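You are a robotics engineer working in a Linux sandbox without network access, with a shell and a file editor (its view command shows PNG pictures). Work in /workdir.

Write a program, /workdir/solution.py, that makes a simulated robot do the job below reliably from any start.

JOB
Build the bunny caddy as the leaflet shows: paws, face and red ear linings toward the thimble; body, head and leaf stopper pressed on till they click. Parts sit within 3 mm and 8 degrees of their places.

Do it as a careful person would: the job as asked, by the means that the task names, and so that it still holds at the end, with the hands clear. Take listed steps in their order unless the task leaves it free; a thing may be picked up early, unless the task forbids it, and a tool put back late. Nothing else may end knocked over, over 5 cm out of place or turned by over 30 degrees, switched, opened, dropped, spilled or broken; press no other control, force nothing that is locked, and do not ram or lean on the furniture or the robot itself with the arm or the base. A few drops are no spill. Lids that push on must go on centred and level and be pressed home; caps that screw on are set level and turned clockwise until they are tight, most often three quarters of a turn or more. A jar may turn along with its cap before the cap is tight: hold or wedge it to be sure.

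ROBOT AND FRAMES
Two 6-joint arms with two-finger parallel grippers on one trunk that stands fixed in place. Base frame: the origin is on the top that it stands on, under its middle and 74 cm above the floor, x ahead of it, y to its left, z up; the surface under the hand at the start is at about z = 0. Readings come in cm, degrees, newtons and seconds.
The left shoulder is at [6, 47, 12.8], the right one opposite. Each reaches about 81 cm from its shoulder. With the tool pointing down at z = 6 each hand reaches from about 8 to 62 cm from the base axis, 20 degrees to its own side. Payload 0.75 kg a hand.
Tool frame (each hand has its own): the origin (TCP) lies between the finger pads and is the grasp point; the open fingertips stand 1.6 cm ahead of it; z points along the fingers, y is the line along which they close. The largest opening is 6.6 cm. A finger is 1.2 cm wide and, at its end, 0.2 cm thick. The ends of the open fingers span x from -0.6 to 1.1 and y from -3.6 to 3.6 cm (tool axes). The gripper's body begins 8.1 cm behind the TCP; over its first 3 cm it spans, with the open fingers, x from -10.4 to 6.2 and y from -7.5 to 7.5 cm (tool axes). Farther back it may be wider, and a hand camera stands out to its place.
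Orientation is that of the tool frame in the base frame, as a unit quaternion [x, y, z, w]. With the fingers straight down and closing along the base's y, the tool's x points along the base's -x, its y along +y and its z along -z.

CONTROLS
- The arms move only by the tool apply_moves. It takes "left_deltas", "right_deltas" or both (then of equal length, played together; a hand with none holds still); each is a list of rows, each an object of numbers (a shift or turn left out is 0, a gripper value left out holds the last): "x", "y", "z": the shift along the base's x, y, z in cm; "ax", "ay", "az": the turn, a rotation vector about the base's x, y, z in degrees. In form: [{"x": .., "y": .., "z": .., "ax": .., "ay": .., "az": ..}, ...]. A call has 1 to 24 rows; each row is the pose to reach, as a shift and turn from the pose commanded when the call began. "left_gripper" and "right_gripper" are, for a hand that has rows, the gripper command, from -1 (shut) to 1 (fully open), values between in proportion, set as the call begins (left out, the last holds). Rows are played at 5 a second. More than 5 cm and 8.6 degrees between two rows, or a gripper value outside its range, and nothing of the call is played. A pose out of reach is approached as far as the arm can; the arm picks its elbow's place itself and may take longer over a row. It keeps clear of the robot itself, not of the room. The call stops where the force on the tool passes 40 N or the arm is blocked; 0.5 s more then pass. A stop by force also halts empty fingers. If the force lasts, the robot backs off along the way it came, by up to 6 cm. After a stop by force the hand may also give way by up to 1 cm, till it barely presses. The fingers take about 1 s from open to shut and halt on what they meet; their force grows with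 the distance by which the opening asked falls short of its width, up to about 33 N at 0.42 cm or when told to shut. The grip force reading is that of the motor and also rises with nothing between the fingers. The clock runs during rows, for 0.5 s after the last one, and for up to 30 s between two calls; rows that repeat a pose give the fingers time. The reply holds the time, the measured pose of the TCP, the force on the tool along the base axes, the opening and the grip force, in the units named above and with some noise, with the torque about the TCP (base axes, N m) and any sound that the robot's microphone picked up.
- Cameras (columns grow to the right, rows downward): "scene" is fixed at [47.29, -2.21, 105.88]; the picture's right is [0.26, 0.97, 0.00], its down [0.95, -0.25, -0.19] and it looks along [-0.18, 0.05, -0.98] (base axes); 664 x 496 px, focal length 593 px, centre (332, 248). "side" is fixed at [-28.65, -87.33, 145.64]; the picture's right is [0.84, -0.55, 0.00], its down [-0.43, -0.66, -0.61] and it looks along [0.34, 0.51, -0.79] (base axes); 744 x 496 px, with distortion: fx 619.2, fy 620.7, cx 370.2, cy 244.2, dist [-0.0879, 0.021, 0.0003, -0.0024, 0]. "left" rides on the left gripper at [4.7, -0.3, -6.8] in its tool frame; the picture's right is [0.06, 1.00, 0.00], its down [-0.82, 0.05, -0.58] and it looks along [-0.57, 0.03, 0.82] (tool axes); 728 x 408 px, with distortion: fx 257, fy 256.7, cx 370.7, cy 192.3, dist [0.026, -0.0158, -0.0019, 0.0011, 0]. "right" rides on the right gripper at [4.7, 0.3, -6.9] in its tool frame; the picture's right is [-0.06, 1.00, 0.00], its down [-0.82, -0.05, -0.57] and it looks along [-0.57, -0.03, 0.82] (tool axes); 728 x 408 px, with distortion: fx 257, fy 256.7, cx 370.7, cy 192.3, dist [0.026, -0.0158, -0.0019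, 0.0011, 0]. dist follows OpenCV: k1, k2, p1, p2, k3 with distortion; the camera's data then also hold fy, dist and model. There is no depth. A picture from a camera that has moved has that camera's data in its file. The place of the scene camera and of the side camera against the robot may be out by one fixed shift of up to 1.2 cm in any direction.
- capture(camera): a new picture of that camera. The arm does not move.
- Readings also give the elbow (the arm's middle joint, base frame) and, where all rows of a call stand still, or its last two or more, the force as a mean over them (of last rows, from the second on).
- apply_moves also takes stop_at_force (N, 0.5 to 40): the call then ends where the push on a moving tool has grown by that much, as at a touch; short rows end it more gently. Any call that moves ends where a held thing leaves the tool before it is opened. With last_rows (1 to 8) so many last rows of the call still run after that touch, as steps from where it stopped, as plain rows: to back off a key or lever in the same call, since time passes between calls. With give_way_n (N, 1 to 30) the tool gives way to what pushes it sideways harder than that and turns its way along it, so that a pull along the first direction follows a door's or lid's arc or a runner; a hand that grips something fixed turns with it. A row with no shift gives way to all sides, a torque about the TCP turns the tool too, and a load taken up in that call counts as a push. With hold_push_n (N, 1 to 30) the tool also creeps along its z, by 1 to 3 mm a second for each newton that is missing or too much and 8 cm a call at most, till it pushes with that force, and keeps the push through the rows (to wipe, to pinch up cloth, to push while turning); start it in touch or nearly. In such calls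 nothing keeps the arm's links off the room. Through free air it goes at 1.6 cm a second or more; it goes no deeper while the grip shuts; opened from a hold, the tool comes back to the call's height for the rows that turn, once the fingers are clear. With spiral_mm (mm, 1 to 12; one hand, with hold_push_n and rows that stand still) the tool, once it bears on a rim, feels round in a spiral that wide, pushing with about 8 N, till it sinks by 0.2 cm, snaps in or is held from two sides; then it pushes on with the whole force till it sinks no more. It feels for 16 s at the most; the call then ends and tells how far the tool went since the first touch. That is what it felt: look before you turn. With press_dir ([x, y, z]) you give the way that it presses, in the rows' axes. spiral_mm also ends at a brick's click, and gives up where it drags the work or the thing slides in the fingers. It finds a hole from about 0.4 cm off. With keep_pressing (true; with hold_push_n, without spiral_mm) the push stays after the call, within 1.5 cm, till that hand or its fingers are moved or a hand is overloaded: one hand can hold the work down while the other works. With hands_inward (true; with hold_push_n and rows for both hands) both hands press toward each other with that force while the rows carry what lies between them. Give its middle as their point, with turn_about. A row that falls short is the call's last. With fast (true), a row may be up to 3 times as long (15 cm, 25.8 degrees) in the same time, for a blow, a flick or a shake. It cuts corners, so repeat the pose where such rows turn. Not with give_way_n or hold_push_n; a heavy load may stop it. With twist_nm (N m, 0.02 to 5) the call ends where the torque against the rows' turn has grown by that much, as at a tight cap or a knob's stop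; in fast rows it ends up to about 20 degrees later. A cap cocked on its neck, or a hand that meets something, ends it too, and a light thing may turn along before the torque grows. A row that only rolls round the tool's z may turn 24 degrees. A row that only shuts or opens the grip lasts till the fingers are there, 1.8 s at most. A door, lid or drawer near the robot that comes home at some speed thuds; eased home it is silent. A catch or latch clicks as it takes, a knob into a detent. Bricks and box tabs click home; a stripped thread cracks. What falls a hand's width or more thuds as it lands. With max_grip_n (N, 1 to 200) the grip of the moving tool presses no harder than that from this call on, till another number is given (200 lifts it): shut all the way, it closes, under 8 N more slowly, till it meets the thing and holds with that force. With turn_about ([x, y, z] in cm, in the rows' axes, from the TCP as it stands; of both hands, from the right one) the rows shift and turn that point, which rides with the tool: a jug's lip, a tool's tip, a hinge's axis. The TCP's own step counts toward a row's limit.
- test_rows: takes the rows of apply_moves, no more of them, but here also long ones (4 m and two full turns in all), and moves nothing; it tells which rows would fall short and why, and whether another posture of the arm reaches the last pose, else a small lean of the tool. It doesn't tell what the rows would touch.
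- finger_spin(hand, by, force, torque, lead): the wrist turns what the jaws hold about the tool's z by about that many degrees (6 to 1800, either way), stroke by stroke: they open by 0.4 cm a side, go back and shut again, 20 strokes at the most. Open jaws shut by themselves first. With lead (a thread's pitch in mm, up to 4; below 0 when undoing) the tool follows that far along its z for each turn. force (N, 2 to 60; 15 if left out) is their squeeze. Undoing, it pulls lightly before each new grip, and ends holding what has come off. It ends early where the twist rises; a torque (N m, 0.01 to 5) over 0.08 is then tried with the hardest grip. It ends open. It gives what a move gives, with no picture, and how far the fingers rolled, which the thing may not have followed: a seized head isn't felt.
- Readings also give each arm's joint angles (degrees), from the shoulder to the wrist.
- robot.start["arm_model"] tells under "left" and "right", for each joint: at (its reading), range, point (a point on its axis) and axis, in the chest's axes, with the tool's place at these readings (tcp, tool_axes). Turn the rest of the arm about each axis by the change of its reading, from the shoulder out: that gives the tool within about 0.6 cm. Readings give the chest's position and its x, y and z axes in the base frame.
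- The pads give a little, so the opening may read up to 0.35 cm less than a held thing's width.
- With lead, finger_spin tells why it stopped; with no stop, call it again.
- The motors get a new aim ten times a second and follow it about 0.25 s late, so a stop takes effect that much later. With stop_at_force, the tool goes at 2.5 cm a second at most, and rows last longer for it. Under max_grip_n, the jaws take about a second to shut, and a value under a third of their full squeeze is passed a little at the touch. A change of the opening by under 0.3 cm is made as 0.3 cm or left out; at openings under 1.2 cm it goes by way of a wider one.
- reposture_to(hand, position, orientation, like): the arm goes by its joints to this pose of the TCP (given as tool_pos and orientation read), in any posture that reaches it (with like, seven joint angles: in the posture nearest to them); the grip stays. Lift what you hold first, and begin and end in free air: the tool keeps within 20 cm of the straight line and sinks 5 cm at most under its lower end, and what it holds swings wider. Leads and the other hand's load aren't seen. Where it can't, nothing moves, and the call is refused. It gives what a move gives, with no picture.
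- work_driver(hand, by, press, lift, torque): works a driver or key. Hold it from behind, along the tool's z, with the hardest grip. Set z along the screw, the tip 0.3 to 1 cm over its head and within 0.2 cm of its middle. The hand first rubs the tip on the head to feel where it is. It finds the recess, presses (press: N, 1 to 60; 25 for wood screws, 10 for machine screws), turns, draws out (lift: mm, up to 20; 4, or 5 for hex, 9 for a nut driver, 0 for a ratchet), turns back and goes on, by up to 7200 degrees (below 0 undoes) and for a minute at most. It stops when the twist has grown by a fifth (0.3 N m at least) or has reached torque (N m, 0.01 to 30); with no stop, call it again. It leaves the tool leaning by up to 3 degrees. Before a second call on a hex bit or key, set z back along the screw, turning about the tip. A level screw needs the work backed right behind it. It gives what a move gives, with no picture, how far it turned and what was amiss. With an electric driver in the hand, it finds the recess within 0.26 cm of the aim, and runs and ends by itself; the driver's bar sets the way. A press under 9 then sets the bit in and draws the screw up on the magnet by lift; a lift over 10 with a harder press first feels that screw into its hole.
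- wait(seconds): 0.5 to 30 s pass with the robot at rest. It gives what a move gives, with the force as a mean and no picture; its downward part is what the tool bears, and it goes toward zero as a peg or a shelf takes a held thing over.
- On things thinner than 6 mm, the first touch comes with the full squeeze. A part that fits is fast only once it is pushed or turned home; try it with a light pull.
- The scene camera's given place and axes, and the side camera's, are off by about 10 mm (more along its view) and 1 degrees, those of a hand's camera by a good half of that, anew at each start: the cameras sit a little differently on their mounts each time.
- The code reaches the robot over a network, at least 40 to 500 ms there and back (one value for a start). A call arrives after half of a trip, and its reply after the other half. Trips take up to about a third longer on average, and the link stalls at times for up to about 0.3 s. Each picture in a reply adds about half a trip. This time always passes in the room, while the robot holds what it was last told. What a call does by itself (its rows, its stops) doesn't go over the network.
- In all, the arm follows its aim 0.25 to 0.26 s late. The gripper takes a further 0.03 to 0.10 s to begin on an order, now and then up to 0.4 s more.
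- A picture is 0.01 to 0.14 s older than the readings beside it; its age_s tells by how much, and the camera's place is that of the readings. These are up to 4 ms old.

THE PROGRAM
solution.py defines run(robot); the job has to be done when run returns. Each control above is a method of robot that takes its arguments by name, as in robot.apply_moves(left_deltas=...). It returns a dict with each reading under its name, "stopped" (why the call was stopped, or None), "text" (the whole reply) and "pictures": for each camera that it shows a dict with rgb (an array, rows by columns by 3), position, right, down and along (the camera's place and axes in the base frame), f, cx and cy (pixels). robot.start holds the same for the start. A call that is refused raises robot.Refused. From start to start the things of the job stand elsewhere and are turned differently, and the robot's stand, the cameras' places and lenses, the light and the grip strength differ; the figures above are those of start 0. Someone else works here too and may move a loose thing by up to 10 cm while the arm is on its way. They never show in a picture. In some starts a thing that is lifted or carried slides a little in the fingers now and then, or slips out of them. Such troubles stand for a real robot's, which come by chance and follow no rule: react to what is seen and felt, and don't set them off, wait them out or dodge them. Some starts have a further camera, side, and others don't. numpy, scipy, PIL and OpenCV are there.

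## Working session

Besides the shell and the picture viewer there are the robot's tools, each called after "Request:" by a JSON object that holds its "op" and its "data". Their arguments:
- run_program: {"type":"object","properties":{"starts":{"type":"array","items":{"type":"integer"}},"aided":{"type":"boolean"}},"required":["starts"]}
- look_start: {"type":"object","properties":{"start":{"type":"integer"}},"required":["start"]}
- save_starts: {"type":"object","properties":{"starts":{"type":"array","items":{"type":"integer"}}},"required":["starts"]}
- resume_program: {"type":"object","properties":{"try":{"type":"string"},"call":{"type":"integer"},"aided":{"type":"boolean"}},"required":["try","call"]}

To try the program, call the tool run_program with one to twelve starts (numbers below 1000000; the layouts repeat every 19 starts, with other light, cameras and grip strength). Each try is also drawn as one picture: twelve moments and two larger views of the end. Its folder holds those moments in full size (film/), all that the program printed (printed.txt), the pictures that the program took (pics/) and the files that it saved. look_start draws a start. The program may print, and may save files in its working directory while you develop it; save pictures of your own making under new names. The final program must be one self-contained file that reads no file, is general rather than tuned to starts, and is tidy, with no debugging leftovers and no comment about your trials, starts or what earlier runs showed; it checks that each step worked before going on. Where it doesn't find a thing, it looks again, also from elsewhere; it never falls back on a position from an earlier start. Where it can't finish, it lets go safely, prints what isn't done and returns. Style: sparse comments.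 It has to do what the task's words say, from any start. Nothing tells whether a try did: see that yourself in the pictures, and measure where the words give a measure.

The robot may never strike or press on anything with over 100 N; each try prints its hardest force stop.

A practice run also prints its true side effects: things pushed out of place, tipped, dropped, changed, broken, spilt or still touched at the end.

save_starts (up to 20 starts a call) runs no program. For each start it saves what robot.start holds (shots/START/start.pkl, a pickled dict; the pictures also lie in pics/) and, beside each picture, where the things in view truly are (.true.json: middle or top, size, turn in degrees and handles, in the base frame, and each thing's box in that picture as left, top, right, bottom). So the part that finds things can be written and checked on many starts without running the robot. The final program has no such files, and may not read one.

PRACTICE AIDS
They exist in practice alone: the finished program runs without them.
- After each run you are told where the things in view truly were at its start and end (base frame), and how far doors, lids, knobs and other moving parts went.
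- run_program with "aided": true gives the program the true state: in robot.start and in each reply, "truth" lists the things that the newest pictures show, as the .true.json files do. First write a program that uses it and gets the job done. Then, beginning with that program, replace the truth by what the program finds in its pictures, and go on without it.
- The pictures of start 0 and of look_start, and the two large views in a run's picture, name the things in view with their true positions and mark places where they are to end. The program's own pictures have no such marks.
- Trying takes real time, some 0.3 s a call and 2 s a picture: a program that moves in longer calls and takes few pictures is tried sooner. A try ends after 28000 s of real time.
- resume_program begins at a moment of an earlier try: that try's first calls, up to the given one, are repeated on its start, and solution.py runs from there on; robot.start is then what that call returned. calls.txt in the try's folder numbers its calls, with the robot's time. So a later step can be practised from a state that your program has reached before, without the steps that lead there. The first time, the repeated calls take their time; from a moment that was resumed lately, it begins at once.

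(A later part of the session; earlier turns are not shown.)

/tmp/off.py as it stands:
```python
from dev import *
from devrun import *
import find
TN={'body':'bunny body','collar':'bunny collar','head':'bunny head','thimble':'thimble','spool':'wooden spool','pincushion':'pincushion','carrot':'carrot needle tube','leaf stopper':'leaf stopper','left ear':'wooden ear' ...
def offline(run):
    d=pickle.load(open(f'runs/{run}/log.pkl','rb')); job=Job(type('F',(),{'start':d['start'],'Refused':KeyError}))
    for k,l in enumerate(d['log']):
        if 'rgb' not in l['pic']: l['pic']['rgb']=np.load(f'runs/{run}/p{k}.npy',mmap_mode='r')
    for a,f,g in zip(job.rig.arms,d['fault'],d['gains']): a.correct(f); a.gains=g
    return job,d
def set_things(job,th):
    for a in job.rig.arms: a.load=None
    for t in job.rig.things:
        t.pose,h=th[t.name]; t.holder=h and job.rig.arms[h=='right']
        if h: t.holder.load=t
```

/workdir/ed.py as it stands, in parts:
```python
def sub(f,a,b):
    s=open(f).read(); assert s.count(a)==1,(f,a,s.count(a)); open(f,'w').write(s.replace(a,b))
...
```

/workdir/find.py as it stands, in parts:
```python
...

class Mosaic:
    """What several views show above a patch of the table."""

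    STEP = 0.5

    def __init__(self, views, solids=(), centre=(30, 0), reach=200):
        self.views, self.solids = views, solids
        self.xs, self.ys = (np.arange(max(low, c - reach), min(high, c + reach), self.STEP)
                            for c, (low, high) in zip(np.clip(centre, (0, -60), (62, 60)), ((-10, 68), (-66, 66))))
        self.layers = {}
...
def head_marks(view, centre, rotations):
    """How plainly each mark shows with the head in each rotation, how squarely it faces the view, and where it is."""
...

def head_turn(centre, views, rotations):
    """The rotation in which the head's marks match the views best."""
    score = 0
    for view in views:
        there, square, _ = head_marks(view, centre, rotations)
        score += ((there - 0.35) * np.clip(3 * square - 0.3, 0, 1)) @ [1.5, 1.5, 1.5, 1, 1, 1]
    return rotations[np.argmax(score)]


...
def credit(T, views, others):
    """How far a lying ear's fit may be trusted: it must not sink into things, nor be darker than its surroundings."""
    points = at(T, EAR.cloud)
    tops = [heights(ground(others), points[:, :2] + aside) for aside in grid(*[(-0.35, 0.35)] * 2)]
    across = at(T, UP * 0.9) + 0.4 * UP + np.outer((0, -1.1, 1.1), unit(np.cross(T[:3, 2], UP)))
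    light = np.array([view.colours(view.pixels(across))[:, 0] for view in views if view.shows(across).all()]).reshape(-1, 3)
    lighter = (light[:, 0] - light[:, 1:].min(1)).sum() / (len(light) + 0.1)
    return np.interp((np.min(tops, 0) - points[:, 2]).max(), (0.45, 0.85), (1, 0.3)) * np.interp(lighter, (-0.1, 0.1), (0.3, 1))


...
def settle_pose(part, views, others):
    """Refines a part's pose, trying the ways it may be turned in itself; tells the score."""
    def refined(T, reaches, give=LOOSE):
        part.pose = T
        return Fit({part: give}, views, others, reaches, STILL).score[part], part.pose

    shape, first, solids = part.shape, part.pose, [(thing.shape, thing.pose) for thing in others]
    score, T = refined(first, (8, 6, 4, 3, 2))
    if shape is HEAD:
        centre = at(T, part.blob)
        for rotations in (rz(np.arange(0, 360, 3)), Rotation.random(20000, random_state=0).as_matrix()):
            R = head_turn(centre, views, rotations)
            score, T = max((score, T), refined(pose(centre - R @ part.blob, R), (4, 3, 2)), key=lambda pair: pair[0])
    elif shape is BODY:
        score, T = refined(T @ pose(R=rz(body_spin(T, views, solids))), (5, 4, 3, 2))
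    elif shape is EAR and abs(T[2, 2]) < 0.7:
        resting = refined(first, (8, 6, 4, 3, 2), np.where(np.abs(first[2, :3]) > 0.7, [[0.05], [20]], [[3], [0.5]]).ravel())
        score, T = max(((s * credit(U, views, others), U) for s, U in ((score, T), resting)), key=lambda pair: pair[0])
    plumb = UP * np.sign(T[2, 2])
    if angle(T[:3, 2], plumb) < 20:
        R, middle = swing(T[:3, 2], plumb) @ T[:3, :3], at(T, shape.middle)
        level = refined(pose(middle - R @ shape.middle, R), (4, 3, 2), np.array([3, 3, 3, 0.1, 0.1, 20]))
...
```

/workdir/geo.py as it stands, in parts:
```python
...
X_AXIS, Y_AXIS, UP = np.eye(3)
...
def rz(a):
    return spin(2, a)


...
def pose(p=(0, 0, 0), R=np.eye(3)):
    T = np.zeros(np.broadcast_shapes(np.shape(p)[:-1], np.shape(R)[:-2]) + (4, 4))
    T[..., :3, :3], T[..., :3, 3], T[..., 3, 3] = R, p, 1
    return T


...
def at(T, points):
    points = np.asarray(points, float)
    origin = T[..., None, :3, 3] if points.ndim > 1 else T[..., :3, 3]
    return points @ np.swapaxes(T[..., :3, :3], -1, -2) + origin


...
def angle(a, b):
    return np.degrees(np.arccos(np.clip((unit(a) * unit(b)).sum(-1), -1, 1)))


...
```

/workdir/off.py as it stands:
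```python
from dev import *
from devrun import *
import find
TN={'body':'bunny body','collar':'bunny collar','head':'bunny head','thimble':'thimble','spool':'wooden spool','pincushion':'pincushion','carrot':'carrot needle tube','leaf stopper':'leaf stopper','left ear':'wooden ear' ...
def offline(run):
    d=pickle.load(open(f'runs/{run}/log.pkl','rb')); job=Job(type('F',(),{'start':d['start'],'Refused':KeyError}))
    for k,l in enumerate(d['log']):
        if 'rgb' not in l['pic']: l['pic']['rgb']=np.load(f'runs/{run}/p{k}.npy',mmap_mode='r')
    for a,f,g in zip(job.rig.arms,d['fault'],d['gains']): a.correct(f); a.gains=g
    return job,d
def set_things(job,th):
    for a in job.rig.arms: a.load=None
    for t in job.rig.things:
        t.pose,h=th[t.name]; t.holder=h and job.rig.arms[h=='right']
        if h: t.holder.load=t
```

```bash
cd /workdir && cat t39.py; echo ------; cat t40.py; echo -----; cat d3.py; echo ----; cat devrun.py; echo; cat grip.py
```

```text
from earcases import *
for i in eval(sys.argv[1]):
    case=CASES[i]; job,L,p,views,c=load(case); sc=job.scout; t0=time.time()
    mo=Mosaic(views,[(sc.leaflet.shape,sc.leaflet.pose)],c[:2]+[5,-4],14); cs=np.array(list(candidates(p,mo))); dist=norm(cs-c[:2]) if len(cs) else np.array([99])
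    s=identify(p,cs[dist.argmin()] if dist.min()<3 else c[:2],views,sc.others(p))
    print(case[0][4:],len(cs),'nearest cand',dist.argmin(),dist.min().round(1),f'identify {s:.2f}',p.pose is not None and (at(p.pose,p.shape.middle)-c,p.pose[2,:3]),f'{time.time()-t0:.0f}s')
    p.pose=None; s=search(p,mo,sc.others(p),[],[]); print('    search',f'{s:.2f}',p.pose is not None and at(p.pose,p.shape.middle)-c)
------
# all close looks at ears: score and truth
from off import *
import re
out=[]
for run in sys.argv[1:]:
    job,d=offline(run); L=d['log']; sc=job.scout
    st=pickle.load(open(f'runs/{run}/ck.pkl','rb'))['ck']['survey']; sc.heaps=[(Shape(Heap(*h)),np.eye(4)) for h in st['heaps']]
    for line in open(f'runs/{run}/dev.txt'):
        m=re.match(r' *\d+ p(\d+) +close look (\w+ ear) .* 2$',line.rstrip())
        if not m: continue
        k=int(m[1]); set_things(job,L[k-1]['things']); p=[t for t in job.parts if t.name==m[2]][0]; views=[view_of(job.rig,l) for l in L[k-2:k]]
        c0=at(p.pose,p.shape.middle); tr=[np.array(t['centre']) for l in L[k-2:k] for t in l['truth'] if 'ear' in t['name']]
        s=recognise(p,views,sc.others(p)); c=at(p.pose,p.shape.middle); e=min([norm(t-c) for t in tr]+[99])
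        T=p.pose
        if abs(T[2,2])>0.7 or s<0.3: continue
        across=at(T,UP*0.9)+0.4*UP+np.outer((0,-1.1,1.1),unit(np.cross(T[:3,2],UP)))
        light=np.array([v.colours(v.pixels(across))[:,0] for v in views if v.shows(across).all()]).reshape(-1,3)
        beyond=np.mean([v.colours(v.pixels(at(T,UP*np.array([[0.7],[-0.7],[6.6],[7.8]]))+0.3*UP)) for v in views],0)
        print(f'{"T" if e<2.5 else "F"} {run[9:]} p{k} s {s:.2f} min {np.mean(light[:,0]-light[:,1:].min(1)):5.2f} max {np.mean(light[:,0]-light[:,1:].max(1)):5.2f} ends {contrast(beyond[0],beyond[1]):.2f} {contrast(beyond[2],beyond[3]):.2f} afl {job.afloat(p):.1f}',flush=True)
-----
from devrun import *
def dropper(tap,job):
    rig=job.rig; seed=int(abs(tap.start['left_tool_pos'][0])*1000); rng=np.random.default_rng(seed); seen=set(); ins=job.insert
    def insert(grips,like):
        p=grips.part
        if p.name not in seen:
            seen.add(p.name)
            if p.shape is EAR or rng.random()<0.4:
                arm=p.holder; rig.park(rig.other(arm)); goal=arm.joints(job.over(p,p.goal,like,p.goal[:3,2]*(p.depth+LIFT)))
                knots=rig.route(arm,goal)
                if knots is not None:
                    K=np.array([arm.q,*knots]); s=rng.uniform(0.15,0.7)*(len(K)-1); i=int(s)
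                    rig.glide(arm,[*K[1:i+1],K[i]+(s-i)*(K[i+1]-K[i])])
                    tap.say('DROP',p.name,at(p.placed(rig.tools()),p.shape.middle).round(1))
                    rig.relax(arm,min(arm.gap+1.5,6.6),rows=5); rig.relax(arm,0,rows=6)
                    raise Trouble('dropped')
        return ins(grips,like)
    job.insert=insert
def run(robot): drive_all(robot,None,dropper)
----
from job import *
import pickle, time, os
np.set_printoptions(precision=2,suppress=True,linewidth=220)
class Tap:
    "counts calls, logs replies"
    def __init__(s,robot,first=0): s.r=robot; s.start=robot.start; s.n=first; s.log=[]; s.pics=[]; s.tag=''; s.truth=[]; s.Refused=robot.Refused
    def __getattr__(s,k):
        f=getattr(s.r,k)
        def call(**a):
            r=f(**a); s.n+=1
            new=r.get('truth') or []; s.truth=[t for t in s.truth if t['name'] not in [u['name'] for u in new]]+new
            s.log.append(dict(n=s.n,k=k,tag=s.tag,a=a,r={x:y for x,y in r.items() if x not in('pictures','arm_model')}))
            if k=='capture':
                rig=s.job.rig; np.save(f'p{len(s.pics)}.npy',r['pictures'][a['camera']]['rgb'])
                s.pics.append(dict(n=s.n,cam=a['camera'],pic={k:v for k,v in r['pictures'][a['camera']].items() if k!='rgb'},fault=[x.fault for x in rig.arms],truth=r.get('truth'),q=[x.q for x in rig.arms],gap=[x.gap for x in rig.arms],tag=s.tag,things=things_of(s.job)))
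            return r
        return call
def things_of(job): return {t.name:(t.pose,t.holder and t.holder.name) for t in job.rig.things}
def state_of(job,**more):
    return dict(things=things_of(job),arms=[{k:getattr(a,k) for k in('fault','gains','lag','command','q','gap','given_mount')} for a in job.rig.arms],done=[p.name for p in job.done],clicked=[p.clicked for p in job.parts],heaps=[(h[0].pieces[0].field[3:-3,3:-3,3:-3]<0,h[0].low) for h in job.scout.heaps],**more)
def restore(job,st):
    for a,d in zip(job.rig.arms,st['arms']):
        for k,v in d.items(): setattr(a,k,v)
        a.correct(a.fault); a.load=None
        if np.ndim(a.lag)>1: a.lag=LAG
    for t in job.rig.things:
        t.pose,h=st['things'][t.name]; t.holder=h and job.rig.arms[h=='right']
        if h: t.holder.load=t
    job.done=[p for p in job.parts if p.name in st['done']]
    for p,c in zip(job.parts,st['clicked']): p.clicked=c
    job.rig.unknown=job.scout.heaps=[(Shape(Heap(*h)),np.eye(4)) for h in st.get('heaps',[])]
def slim(start): return {k:v for k,v in start.items() if k!='pictures'}|{'pictures':{n:{k:v for k,v in start['pictures'][n].items() if k!='rgb'} for n in('left','right')}}
def begin(robot,src=None):
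    "src=(run,checkpoint name)"
    if src:
        d=pickle.load(open(f'/workdir/runs/{src[0]}/ck.pkl','rb')); st=d['ck'][src[1]]
        tap=Tap(robot,st['n']); tap.start=d['start']
    else: tap=Tap(robot); tap.start=slim(robot.start)
    job=Job(tap); tap.job=job; tap.ck={}; tap.t0=time.time()
    if src: restore(job,st); tap.st=st
    return tap,job
def mark(tap,name,**more):
    tap.ck[name]=state_of(tap.job,n=tap.n,**more); tap.tag=name
    pickle.dump(dict(start=tap.start,ck=tap.ck),open('ck.pkl','wb')); tap.say(f'[{name}] t {time.time()-tap.t0:.0f} cpu {time.process_time():.0f}')
def finish(tap):
    arms=tap.job.rig.arms
    pickle.dump(dict(log=tap.pics,calls=tap.log,start=tap.start,fault=[a.fault for a in arms],gains=[a.gains for a in arms],base=tap.job.base.pose,things=things_of(tap.job)),open('log.pkl','wb'))
def instrument(tap,job):
    "dev logging to a file"
    rig=job.rig; F=open('dev.txt','w',buffering=1)
    def say(*a): print(f'{tap.n:4d} p{len(tap.pics):<3d}',*a,file=F)
    tap.say=say
    def wrap_(obj,name,after):
        f=getattr(obj,name)
        def g(*a,**k):
            n=tap.n; pre=[t.pose for t in a if isinstance(t,Thing)]
            try: r=f(*a,**k)
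            except Trouble as e: say(name,'TROUBLE',e); raise
            except Exception as e:
                import traceback; say(name,'CRASH',traceback.format_exc(limit=-2).replace('\n','|')[:600]); raise
            after(r,n,pre,*a,**k); return r
        setattr(obj,name,g)
    def tr(p):
        if p.pose is None: return 'LOST'
        c=at(p.placed(rig.tools()),p.shape.middle); ts=[t for t in tap.truth if t['name']==TN.get(p.name)]
        if not ts: return ''
        t=min(ts,key=lambda t:norm(t['centre']-c)); return (t['centre'],t['yaw'],t['tilt'])
    wrap_(rig,'servo',lambda r,n,pre,arm,T,tol,point=(0,0,0),rounds=0: say('  servo',tap.n-n,at(arm.tool(),point)-at(T,point),offset(arm.tool(),T)[3:].round(1)) if r>3 else None)
    def trace(arm,n): 
        for c in tap.log[len(tap.log)-(tap.n-n):]:
            r=c['r']; T=pose(r[arm.name+'_tool_pos'],Rotation.from_quat(r[arm.name+'_orientation']).as_matrix())
            yield arm.tool(arm.chain.joints(T)),r.get(arm.name+'_mean force',r[arm.name+'_force'])
    def sunk(r,n,pre,arm,T,axis,tip,mouth,floor,force):
        e=[(at(t,tip)-at(T,tip),f) for t,f in trace(arm,n)]
        say(f'  sink mouth {mouth} -> {r:.2f} rot',offset(arm.tool(),T)[3:].round(1),'h/side/Fz',' '.join(f'{100*d@axis:.0f}/{100*norm(d-d@axis*axis):.0f}/{f[2]:.0f}' for d,f in e),rig.heard)
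    def pushed(r,n,pre,arm,tip):
        e=list(trace(arm,n)); say('  push z/Fz',' '.join(f'{100*(at(t,tip)-at(e[0][0],tip))[2]:.0f}/{f[2]:.0f}' for t,f in e),'moved',at(e[-1][0],tip)-at(e[0][0],tip),offset(e[-1][0],e[0][0])[3:].round(1),rig.heard)
    wrap_(rig,'sink',sunk); wrap_(rig,'push',pushed)
    fits=[]; init=Fit.__init__
    def init2(s,*a,**k): init(s,*a,**k); fits[:]=[s]
    Fit.__init__=init2
    def dd(p,pre): return offset(p.pose,pre[0]) if p.pose is not None and pre[0] is not None else ''
    wrap_(job,'measure',lambda r,n,pre,p,views: say('  measure',len(views),np.array([*fits[0].score.values()]),'n',np.array([*fits[0].count.values()]).astype(int),'d',dd(p,pre),'BASE MOVED'*(r is None)))
    wrap_(job,'regard',lambda r,n,pre,p,views: say('  regard',len(views),r,f'{fits[0].score[p]:.2f} n {fits[0].count[p]:.0f} d',dd(p,pre)))
    wrap_(job,'confirm',lambda r,n,pre,p,views: say('  confirm',len(views),f'{fits[0].score[p]:.2f}',dd(p,pre),'at',at(p.pose,p.shape.middle).round(1),f'tilt {angle(p.pose[:3,2],UP):.0f}',tr(p)))
    wrap_(job,'pick',lambda r,n,pre,g,m: say('pick',g.part.name,r,m.arm.name,'seat' if m.seating else 'REST',f'score {m.score:.1f} tilts {angle(m.pick[:3,2],-UP):.0f} {angle(m.place[:3,2],-UP):.0f} h {g.height[m.kind]} cost {g.cost[m.kind]:.2f} w {g.width[m.kind]} gap {m.arm.gap}'))
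    wrap_(job,'inspect',lambda r,n,pre,p,v: say('inspect',p.name,p.pose is not None and (p.misfit(),bool(p.in_place())),p.clicked,tr(p)))
    wrap_(job,'put_down',lambda r,n,pre,g,c: say('put_down',g.part.name,at(g.part.pose,g.part.shape.middle).round(1)))
    wrap_(job,'insert',lambda r,n,pre,g,c: say('INSERT FAILED',g.part.name) if not r else None)
    wrap_(job,'check_front',lambda r,n,pre,p,v: say('  front',r,'extra calls',tap.n-n,'' if r else 'TROUBLE') if p.name in('body','head') else None)
    wrap_(rig,'play',lambda r,n,pre,*a: say('  FAILED play',r[:80],a[0].motors.round()) if r else None)
    def glided(r,n,pre,arm,knots):
        e=arm.tool()[:3,3]-arm.tool(knots[-1])[:3,3]; c=rig.clearance(arm,arm.q,load=arm.load); c0=rig.clearance(arm,knots[-1],load=arm.load)
        say('  servo glide',e.round(1),f'clear {c:.1f} planned {c0:.1f}')
    wrap_(rig,'glide',glided)
    wrap_(job,'drag',lambda r,n,pre,p: say('DRAGGED',p.name))
    wrap_(job,'advance',lambda *a: None)
    wrap_(job,'mount',lambda r,n,pre,p: mark(tap,p.name))
    wrap_(job,'review',lambda *a: mark(tap,'review'))
    wrap_(job.scout,'find',lambda r,n,pre,p: say('FOUND',p.name,at(p.pose,p.shape.middle).round(1),f'tilt {angle(p.pose[:3,2],UP):.0f}',tr(p)))
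    wrap_(job.scout,'close_views',lambda r,n,pre,p: say('  close look',p.name,at(p.pose,p.shape.middle).round(1),len(r)))
    def surveyed(*a):
        for p in rig.things:
            if p.pose is None: say('SURVEY missed',p.name); continue
            t=tr(p); c=at(p.pose,p.shape.middle)
            if t and (norm(c-t[0])>1.6 or abs(angle(p.pose[:3,2],UP)-t[2])>15): say('SURVEY wrong',p.name,c.round(1),f'tilt {angle(p.pose[:3,2],UP):.0f}',t)
        mark(tap,'survey')
    wrap_(job.scout,'survey',surveyed); wrap_(job.scout,'find_base',lambda *a: say('FOUND base',job.base.pose[:3,3]))
    crun=Calibration.run
    def run2(s):
        r=crun(s); say('calibration' if r else 'calibration FAILED',s.misfit.round(1)); return r
    Calibration.run=run2
def drive_all(robot,src=None,first=None):
    import traceback
    tap,job=begin(robot,src); instrument(tap,job)
    try:
        try:
            if not src: job.survey()
            if first: first(tap,job)
            job.build()
        except job.mishaps as e: print('Stopped:',str(e)[:200]); tap.say('STOPPED',e)
        job.withdraw()
        print('done',len(job.done),'calls',tap.n,'pics',len(tap.pics))
    except Exception: traceback.print_exc(limit=-2); tap.say('CRASH',traceback.format_exc())
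    finally: finish(tap)
TN={'body':'bunny body','collar':'bunny collar','head':'bunny head','thimble':'thimble','spool':'wooden spool','pincushion':'pincushion','carrot':'carrot needle tube','leaf stopper':'leaf stopper','left ear':'wooden ear','right ear':'wooden ear','base':'caddy base'}

from find import *


# ---------------------------------------------------------------- choosing a grip

STANDOFF, LIFT, PAD_X, TIGHT = 4.0, 3.0, 0.25, 0.7


def levelled(T):
    """T turned about its own axis so that its y lies level."""
    return T @ pose(R=rz(azimuth(T[2, :3])))


def spun_like(T, other):
    """T turned about its own axis to match other as nearly as it can."""
    return pose(T[:3, 3], swing(other[:3, 2], T[:3, 2]) @ other[:3, :3])


class Grips:
    """Tool poses in a part's frame. Rows are kinds of grip; columns are turns that look alike on a round part."""

    def __init__(self, rig, part):
        self.rig, self.part, self.margin = rig, part, 0.05
        self.detours, self.tried = 0, []
        shape, holds = part.shape, range(len(part.holds))
        turns = np.arange(0, 360, {EAR: 90, BODY: 10}.get(shape, 15))
        if shape is HEAD:
            kinds = grid(holds, [0.4], np.arange(0, 151, 12), np.arange(0, 360, 30))
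        elif shape is EAR:
            kinds = grid(holds, (0.4, 0.8, 1.1, 1.35, 1.5, 1.65, 1.8), np.arange(0, 101, 4), (0, 180))
        else:
            kinds = grid(holds, (0.4, 0.8, 1.1, 1.35), np.arange(0, 151, 7.5), (0, 180))
        kinds = np.c_[np.array(part.holds)[kinds[:, 0].astype(int)], kinds[:, 1:]]
        if shape in (THIMBLE, SPOOL, STOPPER):
            kinds = np.vstack([kinds, grid([shape.half[2]], [shape.high[2]], (0.8, 1.1, 1.25, 1.35), [90], (90, -90))])
        columns = 1 if part.faced else len(turns)
        height, width, depth, tilt, roll = np.repeat(kinds, len(turns), 0).T
        poses = (pose(UP * height[:, None], leaning(np.tile(turns, len(kinds)), tilt, roll))
                 @ pose(-PAD_X * X_AXIS - UP * depth[:, None]))

        def room(solid, more, back=0):
            return gaps([(solid, np.eye(4))], at(poses, hand_centres(width + more) - UP * back), HAND[:, 3]).min(1)

        snug = room(shape, 0.3)
        fits = (snug > -0.05) & (snug < 0.4) & (room(shape, TIGHT, 1.5) > 0.05) & (room(shape, TIGHT, 3) > 0.05)
        cost = 0.4 * depth + 1.0 * (np.abs(roll) == 90) * (shape is not HEAD) + 1.5 * (width > 1) * (shape is EAR)
        if shape is BODY:
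            cost += 5 * np.maximum(0.1 - room(Shape(*shape.pieces[1:]), -0.25), 0)
        self.poses, self.fits = poses.reshape(-1, columns, 4, 4), fits.reshape(-1, columns)
        self.height, self.width, self.cost = height[::columns], width[::columns], cost[::columns]

    def held(self):
        """The one grip that the part is held with now."""
        hold, columns = copy(self), self.poses.shape[1]
        hold.poses = (pose(R=rz(np.arange(columns) * 360 / columns)) @ inv(self.part.pose))[None]
        hold.fits, hold.cost, hold.width = np.ones((1, columns), bool), np.zeros(1), np.array([self.part.holder.gap])
        hold.margin = -0.2
        return hold

    def rate(self, arm, T, seating=False):
        """How well each kind of grip suits the arm with the part at T, and the tool's pose in its best turn."""
        part = self.part
        tools = (T if part.faced else levelled(T)) @ self.poses
        tilt, slant = angle(tools[..., :3, 2], -UP), np.abs(tools[..., 2, 1])
        valid = self.fits & (tilt < min(100, 56 + 6 * T[2, 3])) & (slant < 0.65)
        rise = T[:3, 2] * (LIFT + part.depth) if seating else UP * LIFT
        ways = np.stack([tools[valid], tools[valid] @ pose(-UP * STANDOFF), shifted(tools[valid], rise)], 1)
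        q = arm.joints(ways)
        room = arm.chain.room(q).min(1)
        free = (room > 2 + 5 * self.margin) & (np.abs(q - q[:, :1]).max((1, 2)) < 50)
        clear, gap = np.full(len(q), 9.0), self.width[np.nonzero(valid)[0]] + TIGHT
        for k in range(3):
            clear[free] = np.minimum(clear[free], self.rig.clearance(arm, q[free, k], gap[free], (part,), alone=True))
            free &= clear > self.margin
        score = np.full(valid.shape, -np.inf)
        score[valid] = np.where(free, 2.5 * np.minimum(clear - 0.5, 0) + np.minimum(room / 25 - 1, 0), -np.inf)
        score -= (tilt / (50 if seating else 70)) ** 2 + 2 * slant + 3 * (slant > 0.45) + self.cost[:, None]
        for tried in self.tried:
            unlike = norm(tools[..., :3, 3] - tried[:3, 3]) / 5 + angle(tools[..., :3, 2], tried[:3, 2]) / 15
            score -= 1.5 * np.exp(-unlike ** 2)
        best, rows = score.argmax(1), np.arange(len(score))
        return score[rows, best], tools[rows, best]


class Move:
    """One carry by an arm: the tool's poses at its two ends, and how good it is."""

    def __init__(self, arm, here, there, seating):
        total = here[0] + there[0]
        self.kind = total.argmax()
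        self.arm, self.score, self.seating = arm, total[self.kind], seating
        self.pick, self.place = here[1][self.kind], there[1][self.kind]


def stable(part):
    """The ways in which a part may be put down."""
    upright = rests(0, rolls=range(0, 360, 45) if part.faced else (0,))
    if part.shape is HEAD:
        return upright + rests(60, rolls=(0, 180), step=60)
    lying = {BODY: rests(101.5, rolls=(-38, -142), step=45), EAR: rests(90, rolls=(90, -90), step=30)}
    for shape, tilt in ((THIMBLE, 95), (SPOOL, 90), (CUSHION, 90), (CARROT, 85), (STOPPER, 85)):
        lying[shape] = rests(tilt, step=30)
    return upright * (part.shape not in (EAR, CARROT, STOPPER)) + lying.get(part.shape, [])


def plan(grips, lying, spots):
    """The next carry: to the seat if one grip serves well, else to a resting place from which one does."""
    part, arms = grips.part, grips.rig.arms
    here = [grips.rate(arm, lying, part.engaged()) for arm in arms]
    seat = [grips.rate(arm, part.goal, seating=True) for arm in arms]

    def link(a, b, seating=False):
        return max((Move(*ends, seating) for ends in zip(arms, a, b)), key=lambda move: move.score)

    best = link(here, seat, True)
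    best_score, stops = best.score, []
    for spot in spots:
        if best_score > -4.5:
            break
        for R in stable(part):
            stops.append([grips.rate(arm, part.resting(spot, R)) for arm in arms])
            first = link(here, stops[-1])
            score = 0.4 * first.score + link(stops[-1], seat).score - 1 - grips.detours
            if score > best_score:
                best, best_score = first, score
    if best_score == -np.inf:
        onward = [link(stop, seat).score for stop in stops]
        for stop in stops:
            first = link(here, stop)
            if first.score > -np.inf:
                score = first.score + max(link(stop, second).score + rest for second, rest in zip(stops, onward))
                if score > best_score:
                    best, best_score = first, score
    return best if best_score > -np.inf else None
```

```bash
cd /workdir && cat ed.py && python - <<'E'
from ed import *
sub('find.py',"lighter = (light[:, 0] - light[:, 1:].min(1)).sum() / (len(light) + 0.1)","lighter = (light[:, 0] - light[:, 1:].max(1)).sum() / (len(light) + 0.1)")
sub('find.py',"np.interp(lighter, (-0.1, 0.1), (0.3, 1))","np.interp(lighter, (-0.3, -0.05), (0.3, 1))")
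E
cat earcases.py; export OMP_NUM_THREADS=1; (timeout 550 python t39.py "[0,1,2,3]" > /tmp/a.txt 2>&1 &) ; timeout 550 python t39.py "[4,5,7,8]"; sleep 5; cat /tmp/a.txt
```

```text
def sub(f,a,b):
    s=open(f).read(); assert s.count(a)==1,(f,a,s.count(a)); open(f,'w').write(s.replace(a,b))
def cut(f,a,z,b):
    "replace from a up to (not incl.) z; z None = end"
    s=open(f).read(); i=s.index(a); j=len(s) if z is None else s.index(z,i+1); open(f,'w').write(s[:i]+b+s[j:])
from off import *
# run, part, first picture, last picture (one look round), truth
CASES=[('023_start47','left ear',106,109,(27.4,27.8,1.1)),('023_start49','right ear',120,123,(27.3,-17,1.1)),('023_start54','left ear',102,105,(35,17.9,1.9)),
 ('023_start55','right ear',133,136,(41.6,17.7,1.0)),('023_start56','right ear',80,83,(39.8,32.8,2.4)),('023_start39','right ear',83,86,(34.7,6.4,1.0)),
 ('023_start47','left ear',75,78,(38.5,33.2,1.6)),('023_start49','right ear',72,75,(44,11.9,.3)),('023_start54','right ear',73,76,(42.9,4.2,.3))]
def load(case,more=0):
    run,name,a,b,c=case; job,d=offline(run); L=d['log']; set_things(job,L[a]['things']); p=[t for t in job.parts if t.name==name][0]
    st=pickle.load(open(f'runs/{run}/ck.pkl','rb'))['ck']['survey']; job.scout.heaps=[(Shape(Heap(*h)),np.eye(4)) for h in st['heaps']]
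    return job,L,p,[view_of(job.rig,l) for l in L[a:b+more]],np.array(c,float)
if __name__=='__main__':
    ims=[]
    for case in CASES:
        job,L,p,views,c=load(case,12)
        vs=nearest_views(views,c,job.rig.solids(),2)
        for v in (vs+vs+views)[:2]:
            im=np.ascontiguousarray(crop(v,[],c,7,300)); cv2.putText(im,f'{case[0][9:]} {views.index(v)} {norm(v.eye-c):.0f}',(3,12),0,.45,(255,255,0)); ims.append(im)
    mosaic(ims,6,'view/a.png')
start56 6 nearest cand 2 1.8 identify 0.61 (array([ 0.12, -0.35,  0.29]), array([-0.11,  0.91, -0.4 ])) 1s
    search 0.61 [ 0.12 -0.35  0.29]
start39 16 nearest cand 6 1.5 identify 0.53 (array([-0.13, -0.36,  0.12]), array([-0.97, -0.02, -0.22])) 1s
    search 0.53 [-0.13 -0.36  0.12]
start49 13 nearest cand 3 2.1 identify 0.44 (array([ 0.16, -0.31,  0.01]), array([0., 1., 0.])) 1s
    search 0.66 [ 0.11 -0.17 -0.01]
start54 11 nearest cand 6 2.2 identify 0.72 (array([0.19, 0.04, 0.15]), array([ 0.06,  1.  , -0.03])) 1s
    search 0.72 [0.19 0.04 0.15]
start47 13 nearest cand 0 1.1 identify 0.31 (array([-0.49,  0.09,  0.06]), array([ 0., -1.,  0.])) 1s
    search 0.38 [-3.69 -7.25  0.71]
start49 13 nearest cand 0 1.4 identify 0.28 (array([-0.1 , -0.2 ,  0.12]), array([ 0.2 , -0.98, -0.01])) 1s
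    search 0.66 [ 12.55 -14.88   2.02]
start54 5 nearest cand 1 2.1 identify 0.71 (array([ 0.39, -0.03,  0.21]), array([ 0.13,  0.97, -0.2 ])) 1s
    search 0.71 [ 0.39 -0.03  0.21]
start55 13 nearest cand 6 2.5 identify 0.24 (array([-1.61, -0.01, -0.68]), array([0., 1., 0.])) 1s
    search 0.51 [  5.82 -17.14   0.37]
```

```bash
cd /workdir && grep -v " servo" runs/023_start55/dev.txt | awk '$1>=440 && $1<=620' | cut -c1-210
```

```text
 446 p100 pick head True left REST score -1.9 tilts 13 62 h 2.2 cost 0.16 w 5.2 gap 4.77
 451 p101   regard 1 True 0.36 n 84 d [ 0.09 -0.06 -0.14 -0.61  0.89 -0.99]
 464 p101   sink mouth 0.2 -> -0.05 rot [ 0.7  0.4 -1.5] h/side/Fz 138/20/5 92/20/5 55/19/5 55/10/3 54/10/3 58/4/3 44/4/5 26/8/4 2/8/5 -4/12/7 -5/15/9 []
 467 p101 put_down head [18.7  6.4  2.5]
 476 p103   confirm 2 0.33 [  2.5   -4.82   1.7  -98.33  19.   146.3 ] at [19.1  5.   2.4] tilt 109 ([20.1, 4.7, 2.4], 25.0, 94)
 476 p103 pick head False right seat score -1.5 tilts 27 36 h 2.2 cost 0.16 w 5.2 gap 6.59
 484 p105   confirm 2 0.52 [ -1.04   1.85  -2.91 -29.2  128.48  89.83] at [19.2  5.   2.4] tilt 0 ([20.1, 4.7, 2.4], 25.0, 94)
 484 p105 pick head False left REST score -2.8 tilts 61 48 h 2.2 cost 0.16 w 5.2 gap 6.34
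 492 p107   confirm 2 0.35 [  1.57  -1.54   1.86 -88.25  68.15 129.44] at [19.1  5.1  2.3] tilt 81 ([20.1, 4.7, 2.4], 25.0, 94)
 492 p107 pick head False left seat score -0.4 tilts 12 12 h 2.2 cost 0.16 w 5.2 gap 6.34
 499 p109   confirm 2 0.53 [  -1.6     1.53   -1.87   84.9   -80.15 -136.29] at [19.1  5.   2.4] tilt 0 ([20.1, 4.7, 2.4], 25.0, 94)
 499 p109 pick head False left seat score -2.7 tilts 59 24 h 2.2 cost 0.16 w 5.2 gap 6.34
 506 p111   confirm 2 0.37 [  1.54  -1.51   1.84 -83.2   79.21 137.02] at [19.1  5.1  2.4] tilt 80 ([20.1, 4.7, 2.4], 25.0, 94)
 506 p111 pick head False left seat score -0.4 tilts 12 12 h 2.2 cost 0.16 w 5.2 gap 6.34
 513 p113   confirm 2 0.52 [  -1.51    1.56   -1.86   86.66  -66.89 -129.7 ] at [19.2  5.   2.4] tilt 0 ([20.1, 4.7, 2.4], 25.0, 94)
 513 p113 pick head False left seat score -2.7 tilts 58 24 h 2.2 cost 0.16 w 5.2 gap 6.34
 521 p115   confirm 2 0.45 [   1.66   -1.24    1.33   70.97  -62.1  -142.59] at [19.1  5.1  2.3] tilt 67 ([20.1, 4.7, 2.4], 25.0, 94)
 521 p115 pick head False left seat score -0.4 tilts 12 12 h 2.2 cost 0.16 w 5.2 gap 6.34
 528 p117   confirm 2 0.52 [ -1.69   1.19  -1.3  -77.62  59.16 148.16] at [19.2  5.   2.4] tilt 0 ([20.1, 4.7, 2.4], 25.0, 94)
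 528 p117 pick head False left seat score -2.1 tilts 60 12 h 2.2 cost 0.16 w 5.2 gap 6.34
 535 p119   confirm 2 0.38 [-1.    1.91  2.05 80.65 32.1   9.43] at [19.2  5.1  2.3] tilt 87 ([20.1, 4.7, 2.4], 25.0, 94)
 535 p119 pick head False left seat score -0.4 tilts 12 12 h 2.2 cost 0.16 w 5.2 gap 6.34
 544 p121   confirm 2 0.50 [-0.04 -0.01  0.27 10.27 -5.09  0.37] at [19.2  5.1  2.3] tilt 93 ([20.1, 4.7, 2.4], 25.0, 94)
 544 p121 pick head False right seat score -3.6 tilts 32 60 h 2.2 cost 0.16 w 5.2 gap 5.89
 550 p123   confirm 2 0.50 [-0.02  0.02  0.   -0.39  0.5  -0.07] at [19.1  5.1  2.3] tilt 93 ([20.1, 4.7, 2.4], 25.0, 94)
 559 p123 pick head True right seat score -3.1 tilts 35 60 h 2.2 cost 0.16 w 5.2 gap 4.86
 563 p124   regard 1 True 0.62 n 100 d [ 0.03 -0.02 -0.01  1.95 -0.32  0.13]
 575 p127   measure 3 [0.51 0.78 0.5 ] n [389 237 156] d [-0.02  0.02 -0.04 -2.31  0.61 -1.34] 
 575 p127   front True extra calls 0 
 585 p127   sink mouth 1.2 -> 0.48 rot [0.4 0.6 0.6] h/side/Fz 201/15/1 191/16/1 147/8/1 96/1/-0 95/2/1 94/2/-1 67/2/3 56/1/5 52/2/6 48/4/6 []
 590 p129   measure 2 [0.53 0.66 0.58] n [270  73  56] d [ 0.09  0.02  0.05  0.12 -2.44  0.71] 
 590 p129 inspect head (array([0.14, 0.45, 2.49, 1.32]), True) False ([36.6, 3.7, 12.3], -93.0, 1)
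 600 p129   sink mouth 0.15 -> 0.27 rot [ 0.7  0.4 -0.1] h/side/Fz 44/4/1 41/14/4 27/15/4 []
 610 p129   push z/Fz 0/7 -0/-4 26/-5 53/-5 38/1 3/5 1/-0 1/6 -9/11 -32/9 moved [ 0.02 -0.1  -0.32] [0.6 0.6 0. ] ['snap']
 614 p131   measure 2 [0.9  0.83 0.73] n [ 75 182  11] d [ 0.06  0.03 -0.72  0.54 -2.42 -0.08] 
 614 p131 inspect head (array([0.05, 0.08, 2.54, 1.37]), True) True ([36.5, 3.7, 11.9], -93.0, 3)
 614 p131 [head] t 1311 cpu 171
```

```bash
cd /workdir && cat show.py; cat t34.py; OMP_NUM_THREADS=1 python show.py 023_start55 101 113 head 5 260
```

```text
# show.py run first last [radius] : overlay final (or next-picture) beliefs on pictures
from off import *
job,d=offline(sys.argv[1]); L=d['log']; a,b=int(sys.argv[2]),int(sys.argv[3]); name=sys.argv[4]; r=float(sys.argv[5]); size=int(sys.argv[6]) if len(sys.argv)>6 else 450
L=L[a:b or None]; nxt=d['log'][b]['things'] if b and b<len(d['log']) else d['things']; ims=[]
for l in L:
    v=view_of(job.rig,l); set_things(job,nxt if len(sys.argv)<=7 else l['things']); p=[t for t in job.rig.things if t.name==name][0]
    so=[(t.shape,t.placed(v.tools)) for t in job.rig.things if t.pose is not None]
    ims.append(crop(v,so,at(p.placed(v.tools),p.shape.middle*.6),r,size))
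mosaic(ims,min(len(ims),1800//size),'view/a.png')
from off import *
import find
for run,name,ps in eval(sys.argv[1]):
    job,d=offline(run); part=[p for p in job.parts if p.name==name][0]
    for p in ps:
        views=[view_of(job.rig,l) for l in d['log'][p-2:p]]; set_things(job,d['log'][p-1]['things']); t0=time.process_time()
        tr=[t for t in d['log'][p-1]['truth'] if t['name']==TN[name]][0]
        try: job.confirm(part,views)
        except Trouble as e: print(run,p,e); continue
        s=Fit({part:LOOSE/100},views,job.scout.others(part),(3,2),STILL).score[part]
        print(run,p,f'{s:.2f}',at(part.pose,part.shape.middle).round(1),f'tilt {angle(part.pose[:3,2],UP):.0f} yaw {azimuth(part.pose[:3,0]):.0f}',tr['centre'],tr['tilt'],tr['yaw'],f'{time.process_time()-t0:.1f}s')
```

View /workdir/view/a.png

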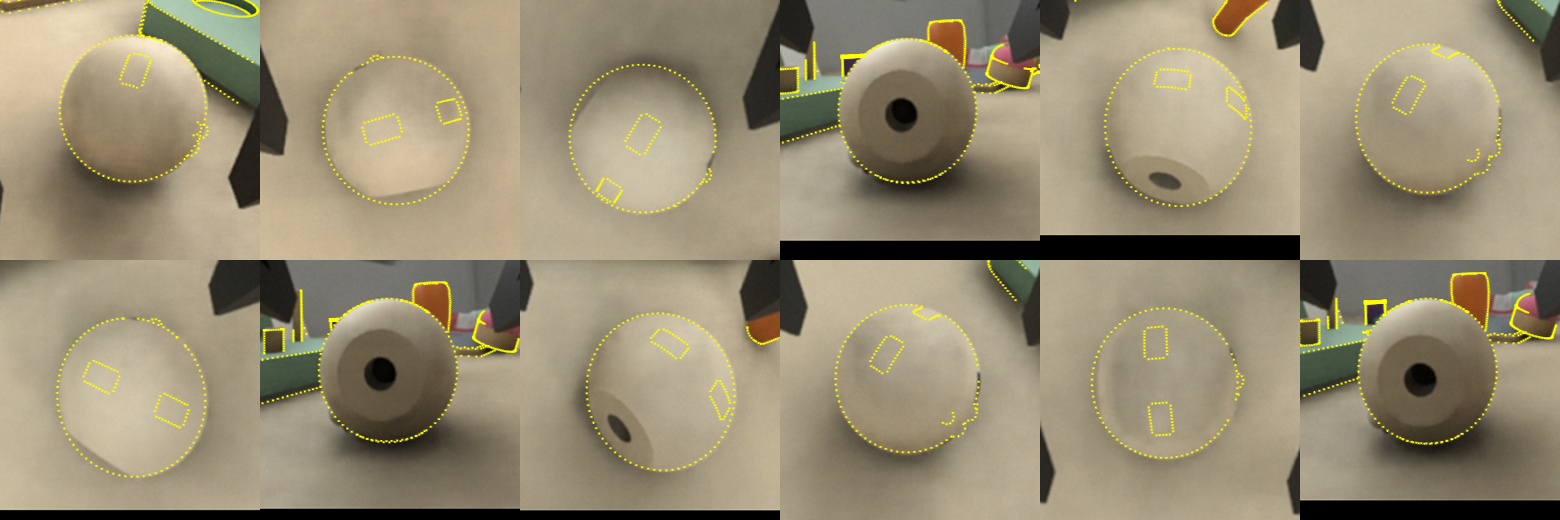

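```bash
cd /workdir && python - <<'E'
from ed import *
sub('find.py','''def head_turn(centre, views, rotations):
    """The rotation in which the head's marks match the views best."""
    score = 0
    for view in views:
        there, square, _ = head_marks(view, centre, rotations)
        score += ((there - 0.35) * np.clip(3 * square - 0.3, 0, 1)) @ [1.5, 1.5, 1.5, 1, 1, 1]
    return rotations[np.argmax(score)]
''','''def mark_scores(centre, views, rotations):
    """How well the head's marks match the views in each rotation."""
    score = np.zeros(len(rotations))
    for view in views:
        there, square, _ = head_marks(view, centre, rotations)
        score += ((there - 0.35) * np.clip(3 * square - 0.3, 0, 1)) @ [1.5, 1.5, 1.5, 1, 1, 1]
    return score
''')
sub('find.py','''        centre = at(T, part.blob)
        for rotations in (rz(np.arange(0, 360, 3)), Rotation.random(20000, random_state=0).as_matrix()):
            R = head_turn(centre, views, rotations)
            score, T = max((score, T), refined(pose(centre - R @ part.blob, R), (4, 3, 2)), key=lambda pair: pair[0])
''','''        centre, found = at(T, part.blob), [(score, T)]
        for rotations in (rz(np.arange(0, 360, 3)), Rotation.random(20000, random_state=0).as_matrix()):
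            R = rotations[mark_scores(centre, views, rotations).argmax()]
            found.append(refined(pose(centre - R @ part.blob, R), (4, 3, 2)))
        marks = mark_scores(centre, views, np.array([T[:3, :3] for _, T in found]))
        if DEBUG: print('   ',[(round(s,2),round(angle(T[:3,2],UP))) for s,T in found],marks)
        score, T = found[np.argmax([s for s, _ in found] + 0.15 * marks)]
''')
sub('find.py','class Mosaic:','DEBUG=1\nclass Mosaic:')
E
grep -n head_turn *.py | grep -v solution; export OMP_NUM_THREADS=1; python t34.py "[('023_start55','head',[103,105,107,109,111,113,115,117,119,121,123])]"
```

```text
t30.py:16:    R=head_turns(at(head.pose,head.blob),views,[],rz(np.arange(0,360,3)))[:3]; print([azimuth(r[:,0]) for r in R])
    [(np.float64(0.02), 61), (np.float64(0.02), 0), (np.float64(0.02), 97)] [-1.4  -1.61  0.06]
    [(np.float64(0.3), 6), (np.float64(0.3), 6), (np.float64(0.35), 109)] [-1.74 -1.67  0.02]
023_start55 103 0.34 [19.1  5.   2.4] tilt 109 yaw -163 [20.1, 4.7, 2.4] 94 25.0 0.5s
    [(np.float64(0.34), 112), (np.float64(0.36), 1), (np.float64(0.3), 110)] [-0.69 -1.05  1.18]
    [(np.float64(0.36), 5), (np.float64(0.36), 1), (np.float64(0.3), 110)] [-1.05 -1.05  1.17]
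023_start55 105 0.31 [19.2  5.2  2.4] tilt 110 yaw -77 [20.1, 4.7, 2.4] 94 25.0 0.5s
    [(np.float64(0.26), 26), (np.float64(0.23), 2), (np.float64(0.41), 81)] [-2.19 -1.36  0.97]
    [(np.float64(0.25), 2), (np.float64(0.23), 3), (np.float64(0.41), 81)] [-1.69 -1.39  0.97]
023_start55 107 0.40 [19.1  5.1  2.3] tilt 81 yaw -138 [20.1, 4.7, 2.4] 94 25.0 0.4s
    [(np.float64(0.33), 71), (np.float64(0.37), 1), (np.float64(0.3), 105)] [-1.58 -1.05  1.32]
    [(np.float64(0.38), 13), (np.float64(0.36), 4), (np.float64(0.3), 105)] [-1.11 -1.12  1.29]
023_start55 109 0.30 [19.2  5.1  2.4] tilt 105 yaw -73 [20.1, 4.7, 2.4] 94 25.0 0.5s
    [(np.float64(0.26), 29), (np.float64(0.25), 2), (np.float64(0.41), 80)] [-2.61 -1.49  0.97]
    [(np.float64(0.27), 2), (np.float64(0.25), 2), (np.float64(0.41), 81)] [-1.84 -1.5   0.97]
023_start55 111 0.40 [19.1  5.1  2.4] tilt 80 yaw -139 [20.1, 4.7, 2.4] 94 25.0 0.5s
    [(np.float64(0.32), 81), (np.float64(0.34), 5), (np.float64(0.29), 104)] [-1.26 -1.05  1.3 ]
    [(np.float64(0.34), 3), (np.float64(0.34), 4), (np.float64(0.3), 105)] [-1.13 -1.07  1.32]
023_start55 113 0.29 [19.2  5.2  2.4] tilt 104 yaw -107 [20.1, 4.7, 2.4] 94 25.0 0.5s
    [(np.float64(0.22), 2), (np.float64(0.25), 5), (np.float64(0.36), 67)] [-2.42 -1.85 -0.11]
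    [(np.float64(0.25), 16), (np.float64(0.24), 2), (np.float64(0.36), 67)] [-1.57 -1.75 -0.12]
023_start55 115 0.37 [19.1  5.1  2.3] tilt 67 yaw -129 [20.1, 4.7, 2.4] 94 25.0 0.5s
    [(np.float64(0.35), 70), (np.float64(0.36), 6), (np.float64(0.33), 105)] [-1.27 -1.12 -0.45]
    [(np.float64(0.37), 6), (np.float64(0.36), 6), (np.float64(0.34), 105)] [-1.14 -1.12 -0.44]
023_start55 117 0.34 [19.2  5.1  2.4] tilt 105 yaw -123 [20.1, 4.7, 2.4] 94 25.0 0.5s
    [(np.float64(0.17), 10), (np.float64(0.18), 4), (np.float64(0.35), 87)] [-1.65 -1.31  1.03]
    [(np.float64(0.18), 1), (np.float64(0.18), 4), (np.float64(0.34), 87)] [-1.25 -1.32  1.04]
023_start55 119 0.35 [19.2  5.1  2.3] tilt 87 yaw 29 [20.1, 4.7, 2.4] 94 25.0 0.5s
    [(np.float64(0.44), 93), (np.float64(0.18), 5), (np.float64(0.44), 93)] [ 1.57 -1.17  1.57]
    [(np.float64(0.2), 7), (np.float64(0.18), 4), (np.float64(0.44), 93)] [-1.61 -1.15  1.57]
023_start55 121 0.44 [19.2  5.1  2.3] tilt 93 yaw 26 [20.1, 4.7, 2.4] 94 25.0 0.5s
    [(np.float64(0.53), 93), (np.float64(0.31), 11), (np.float64(0.49), 93)] [ 1.47 -1.56  1.51]
023_start55 123 0.53 [19.1  5.1  2.3] tilt 93 yaw 26 [20.1, 4.7, 2.4] 94 25.0 0.2s
```

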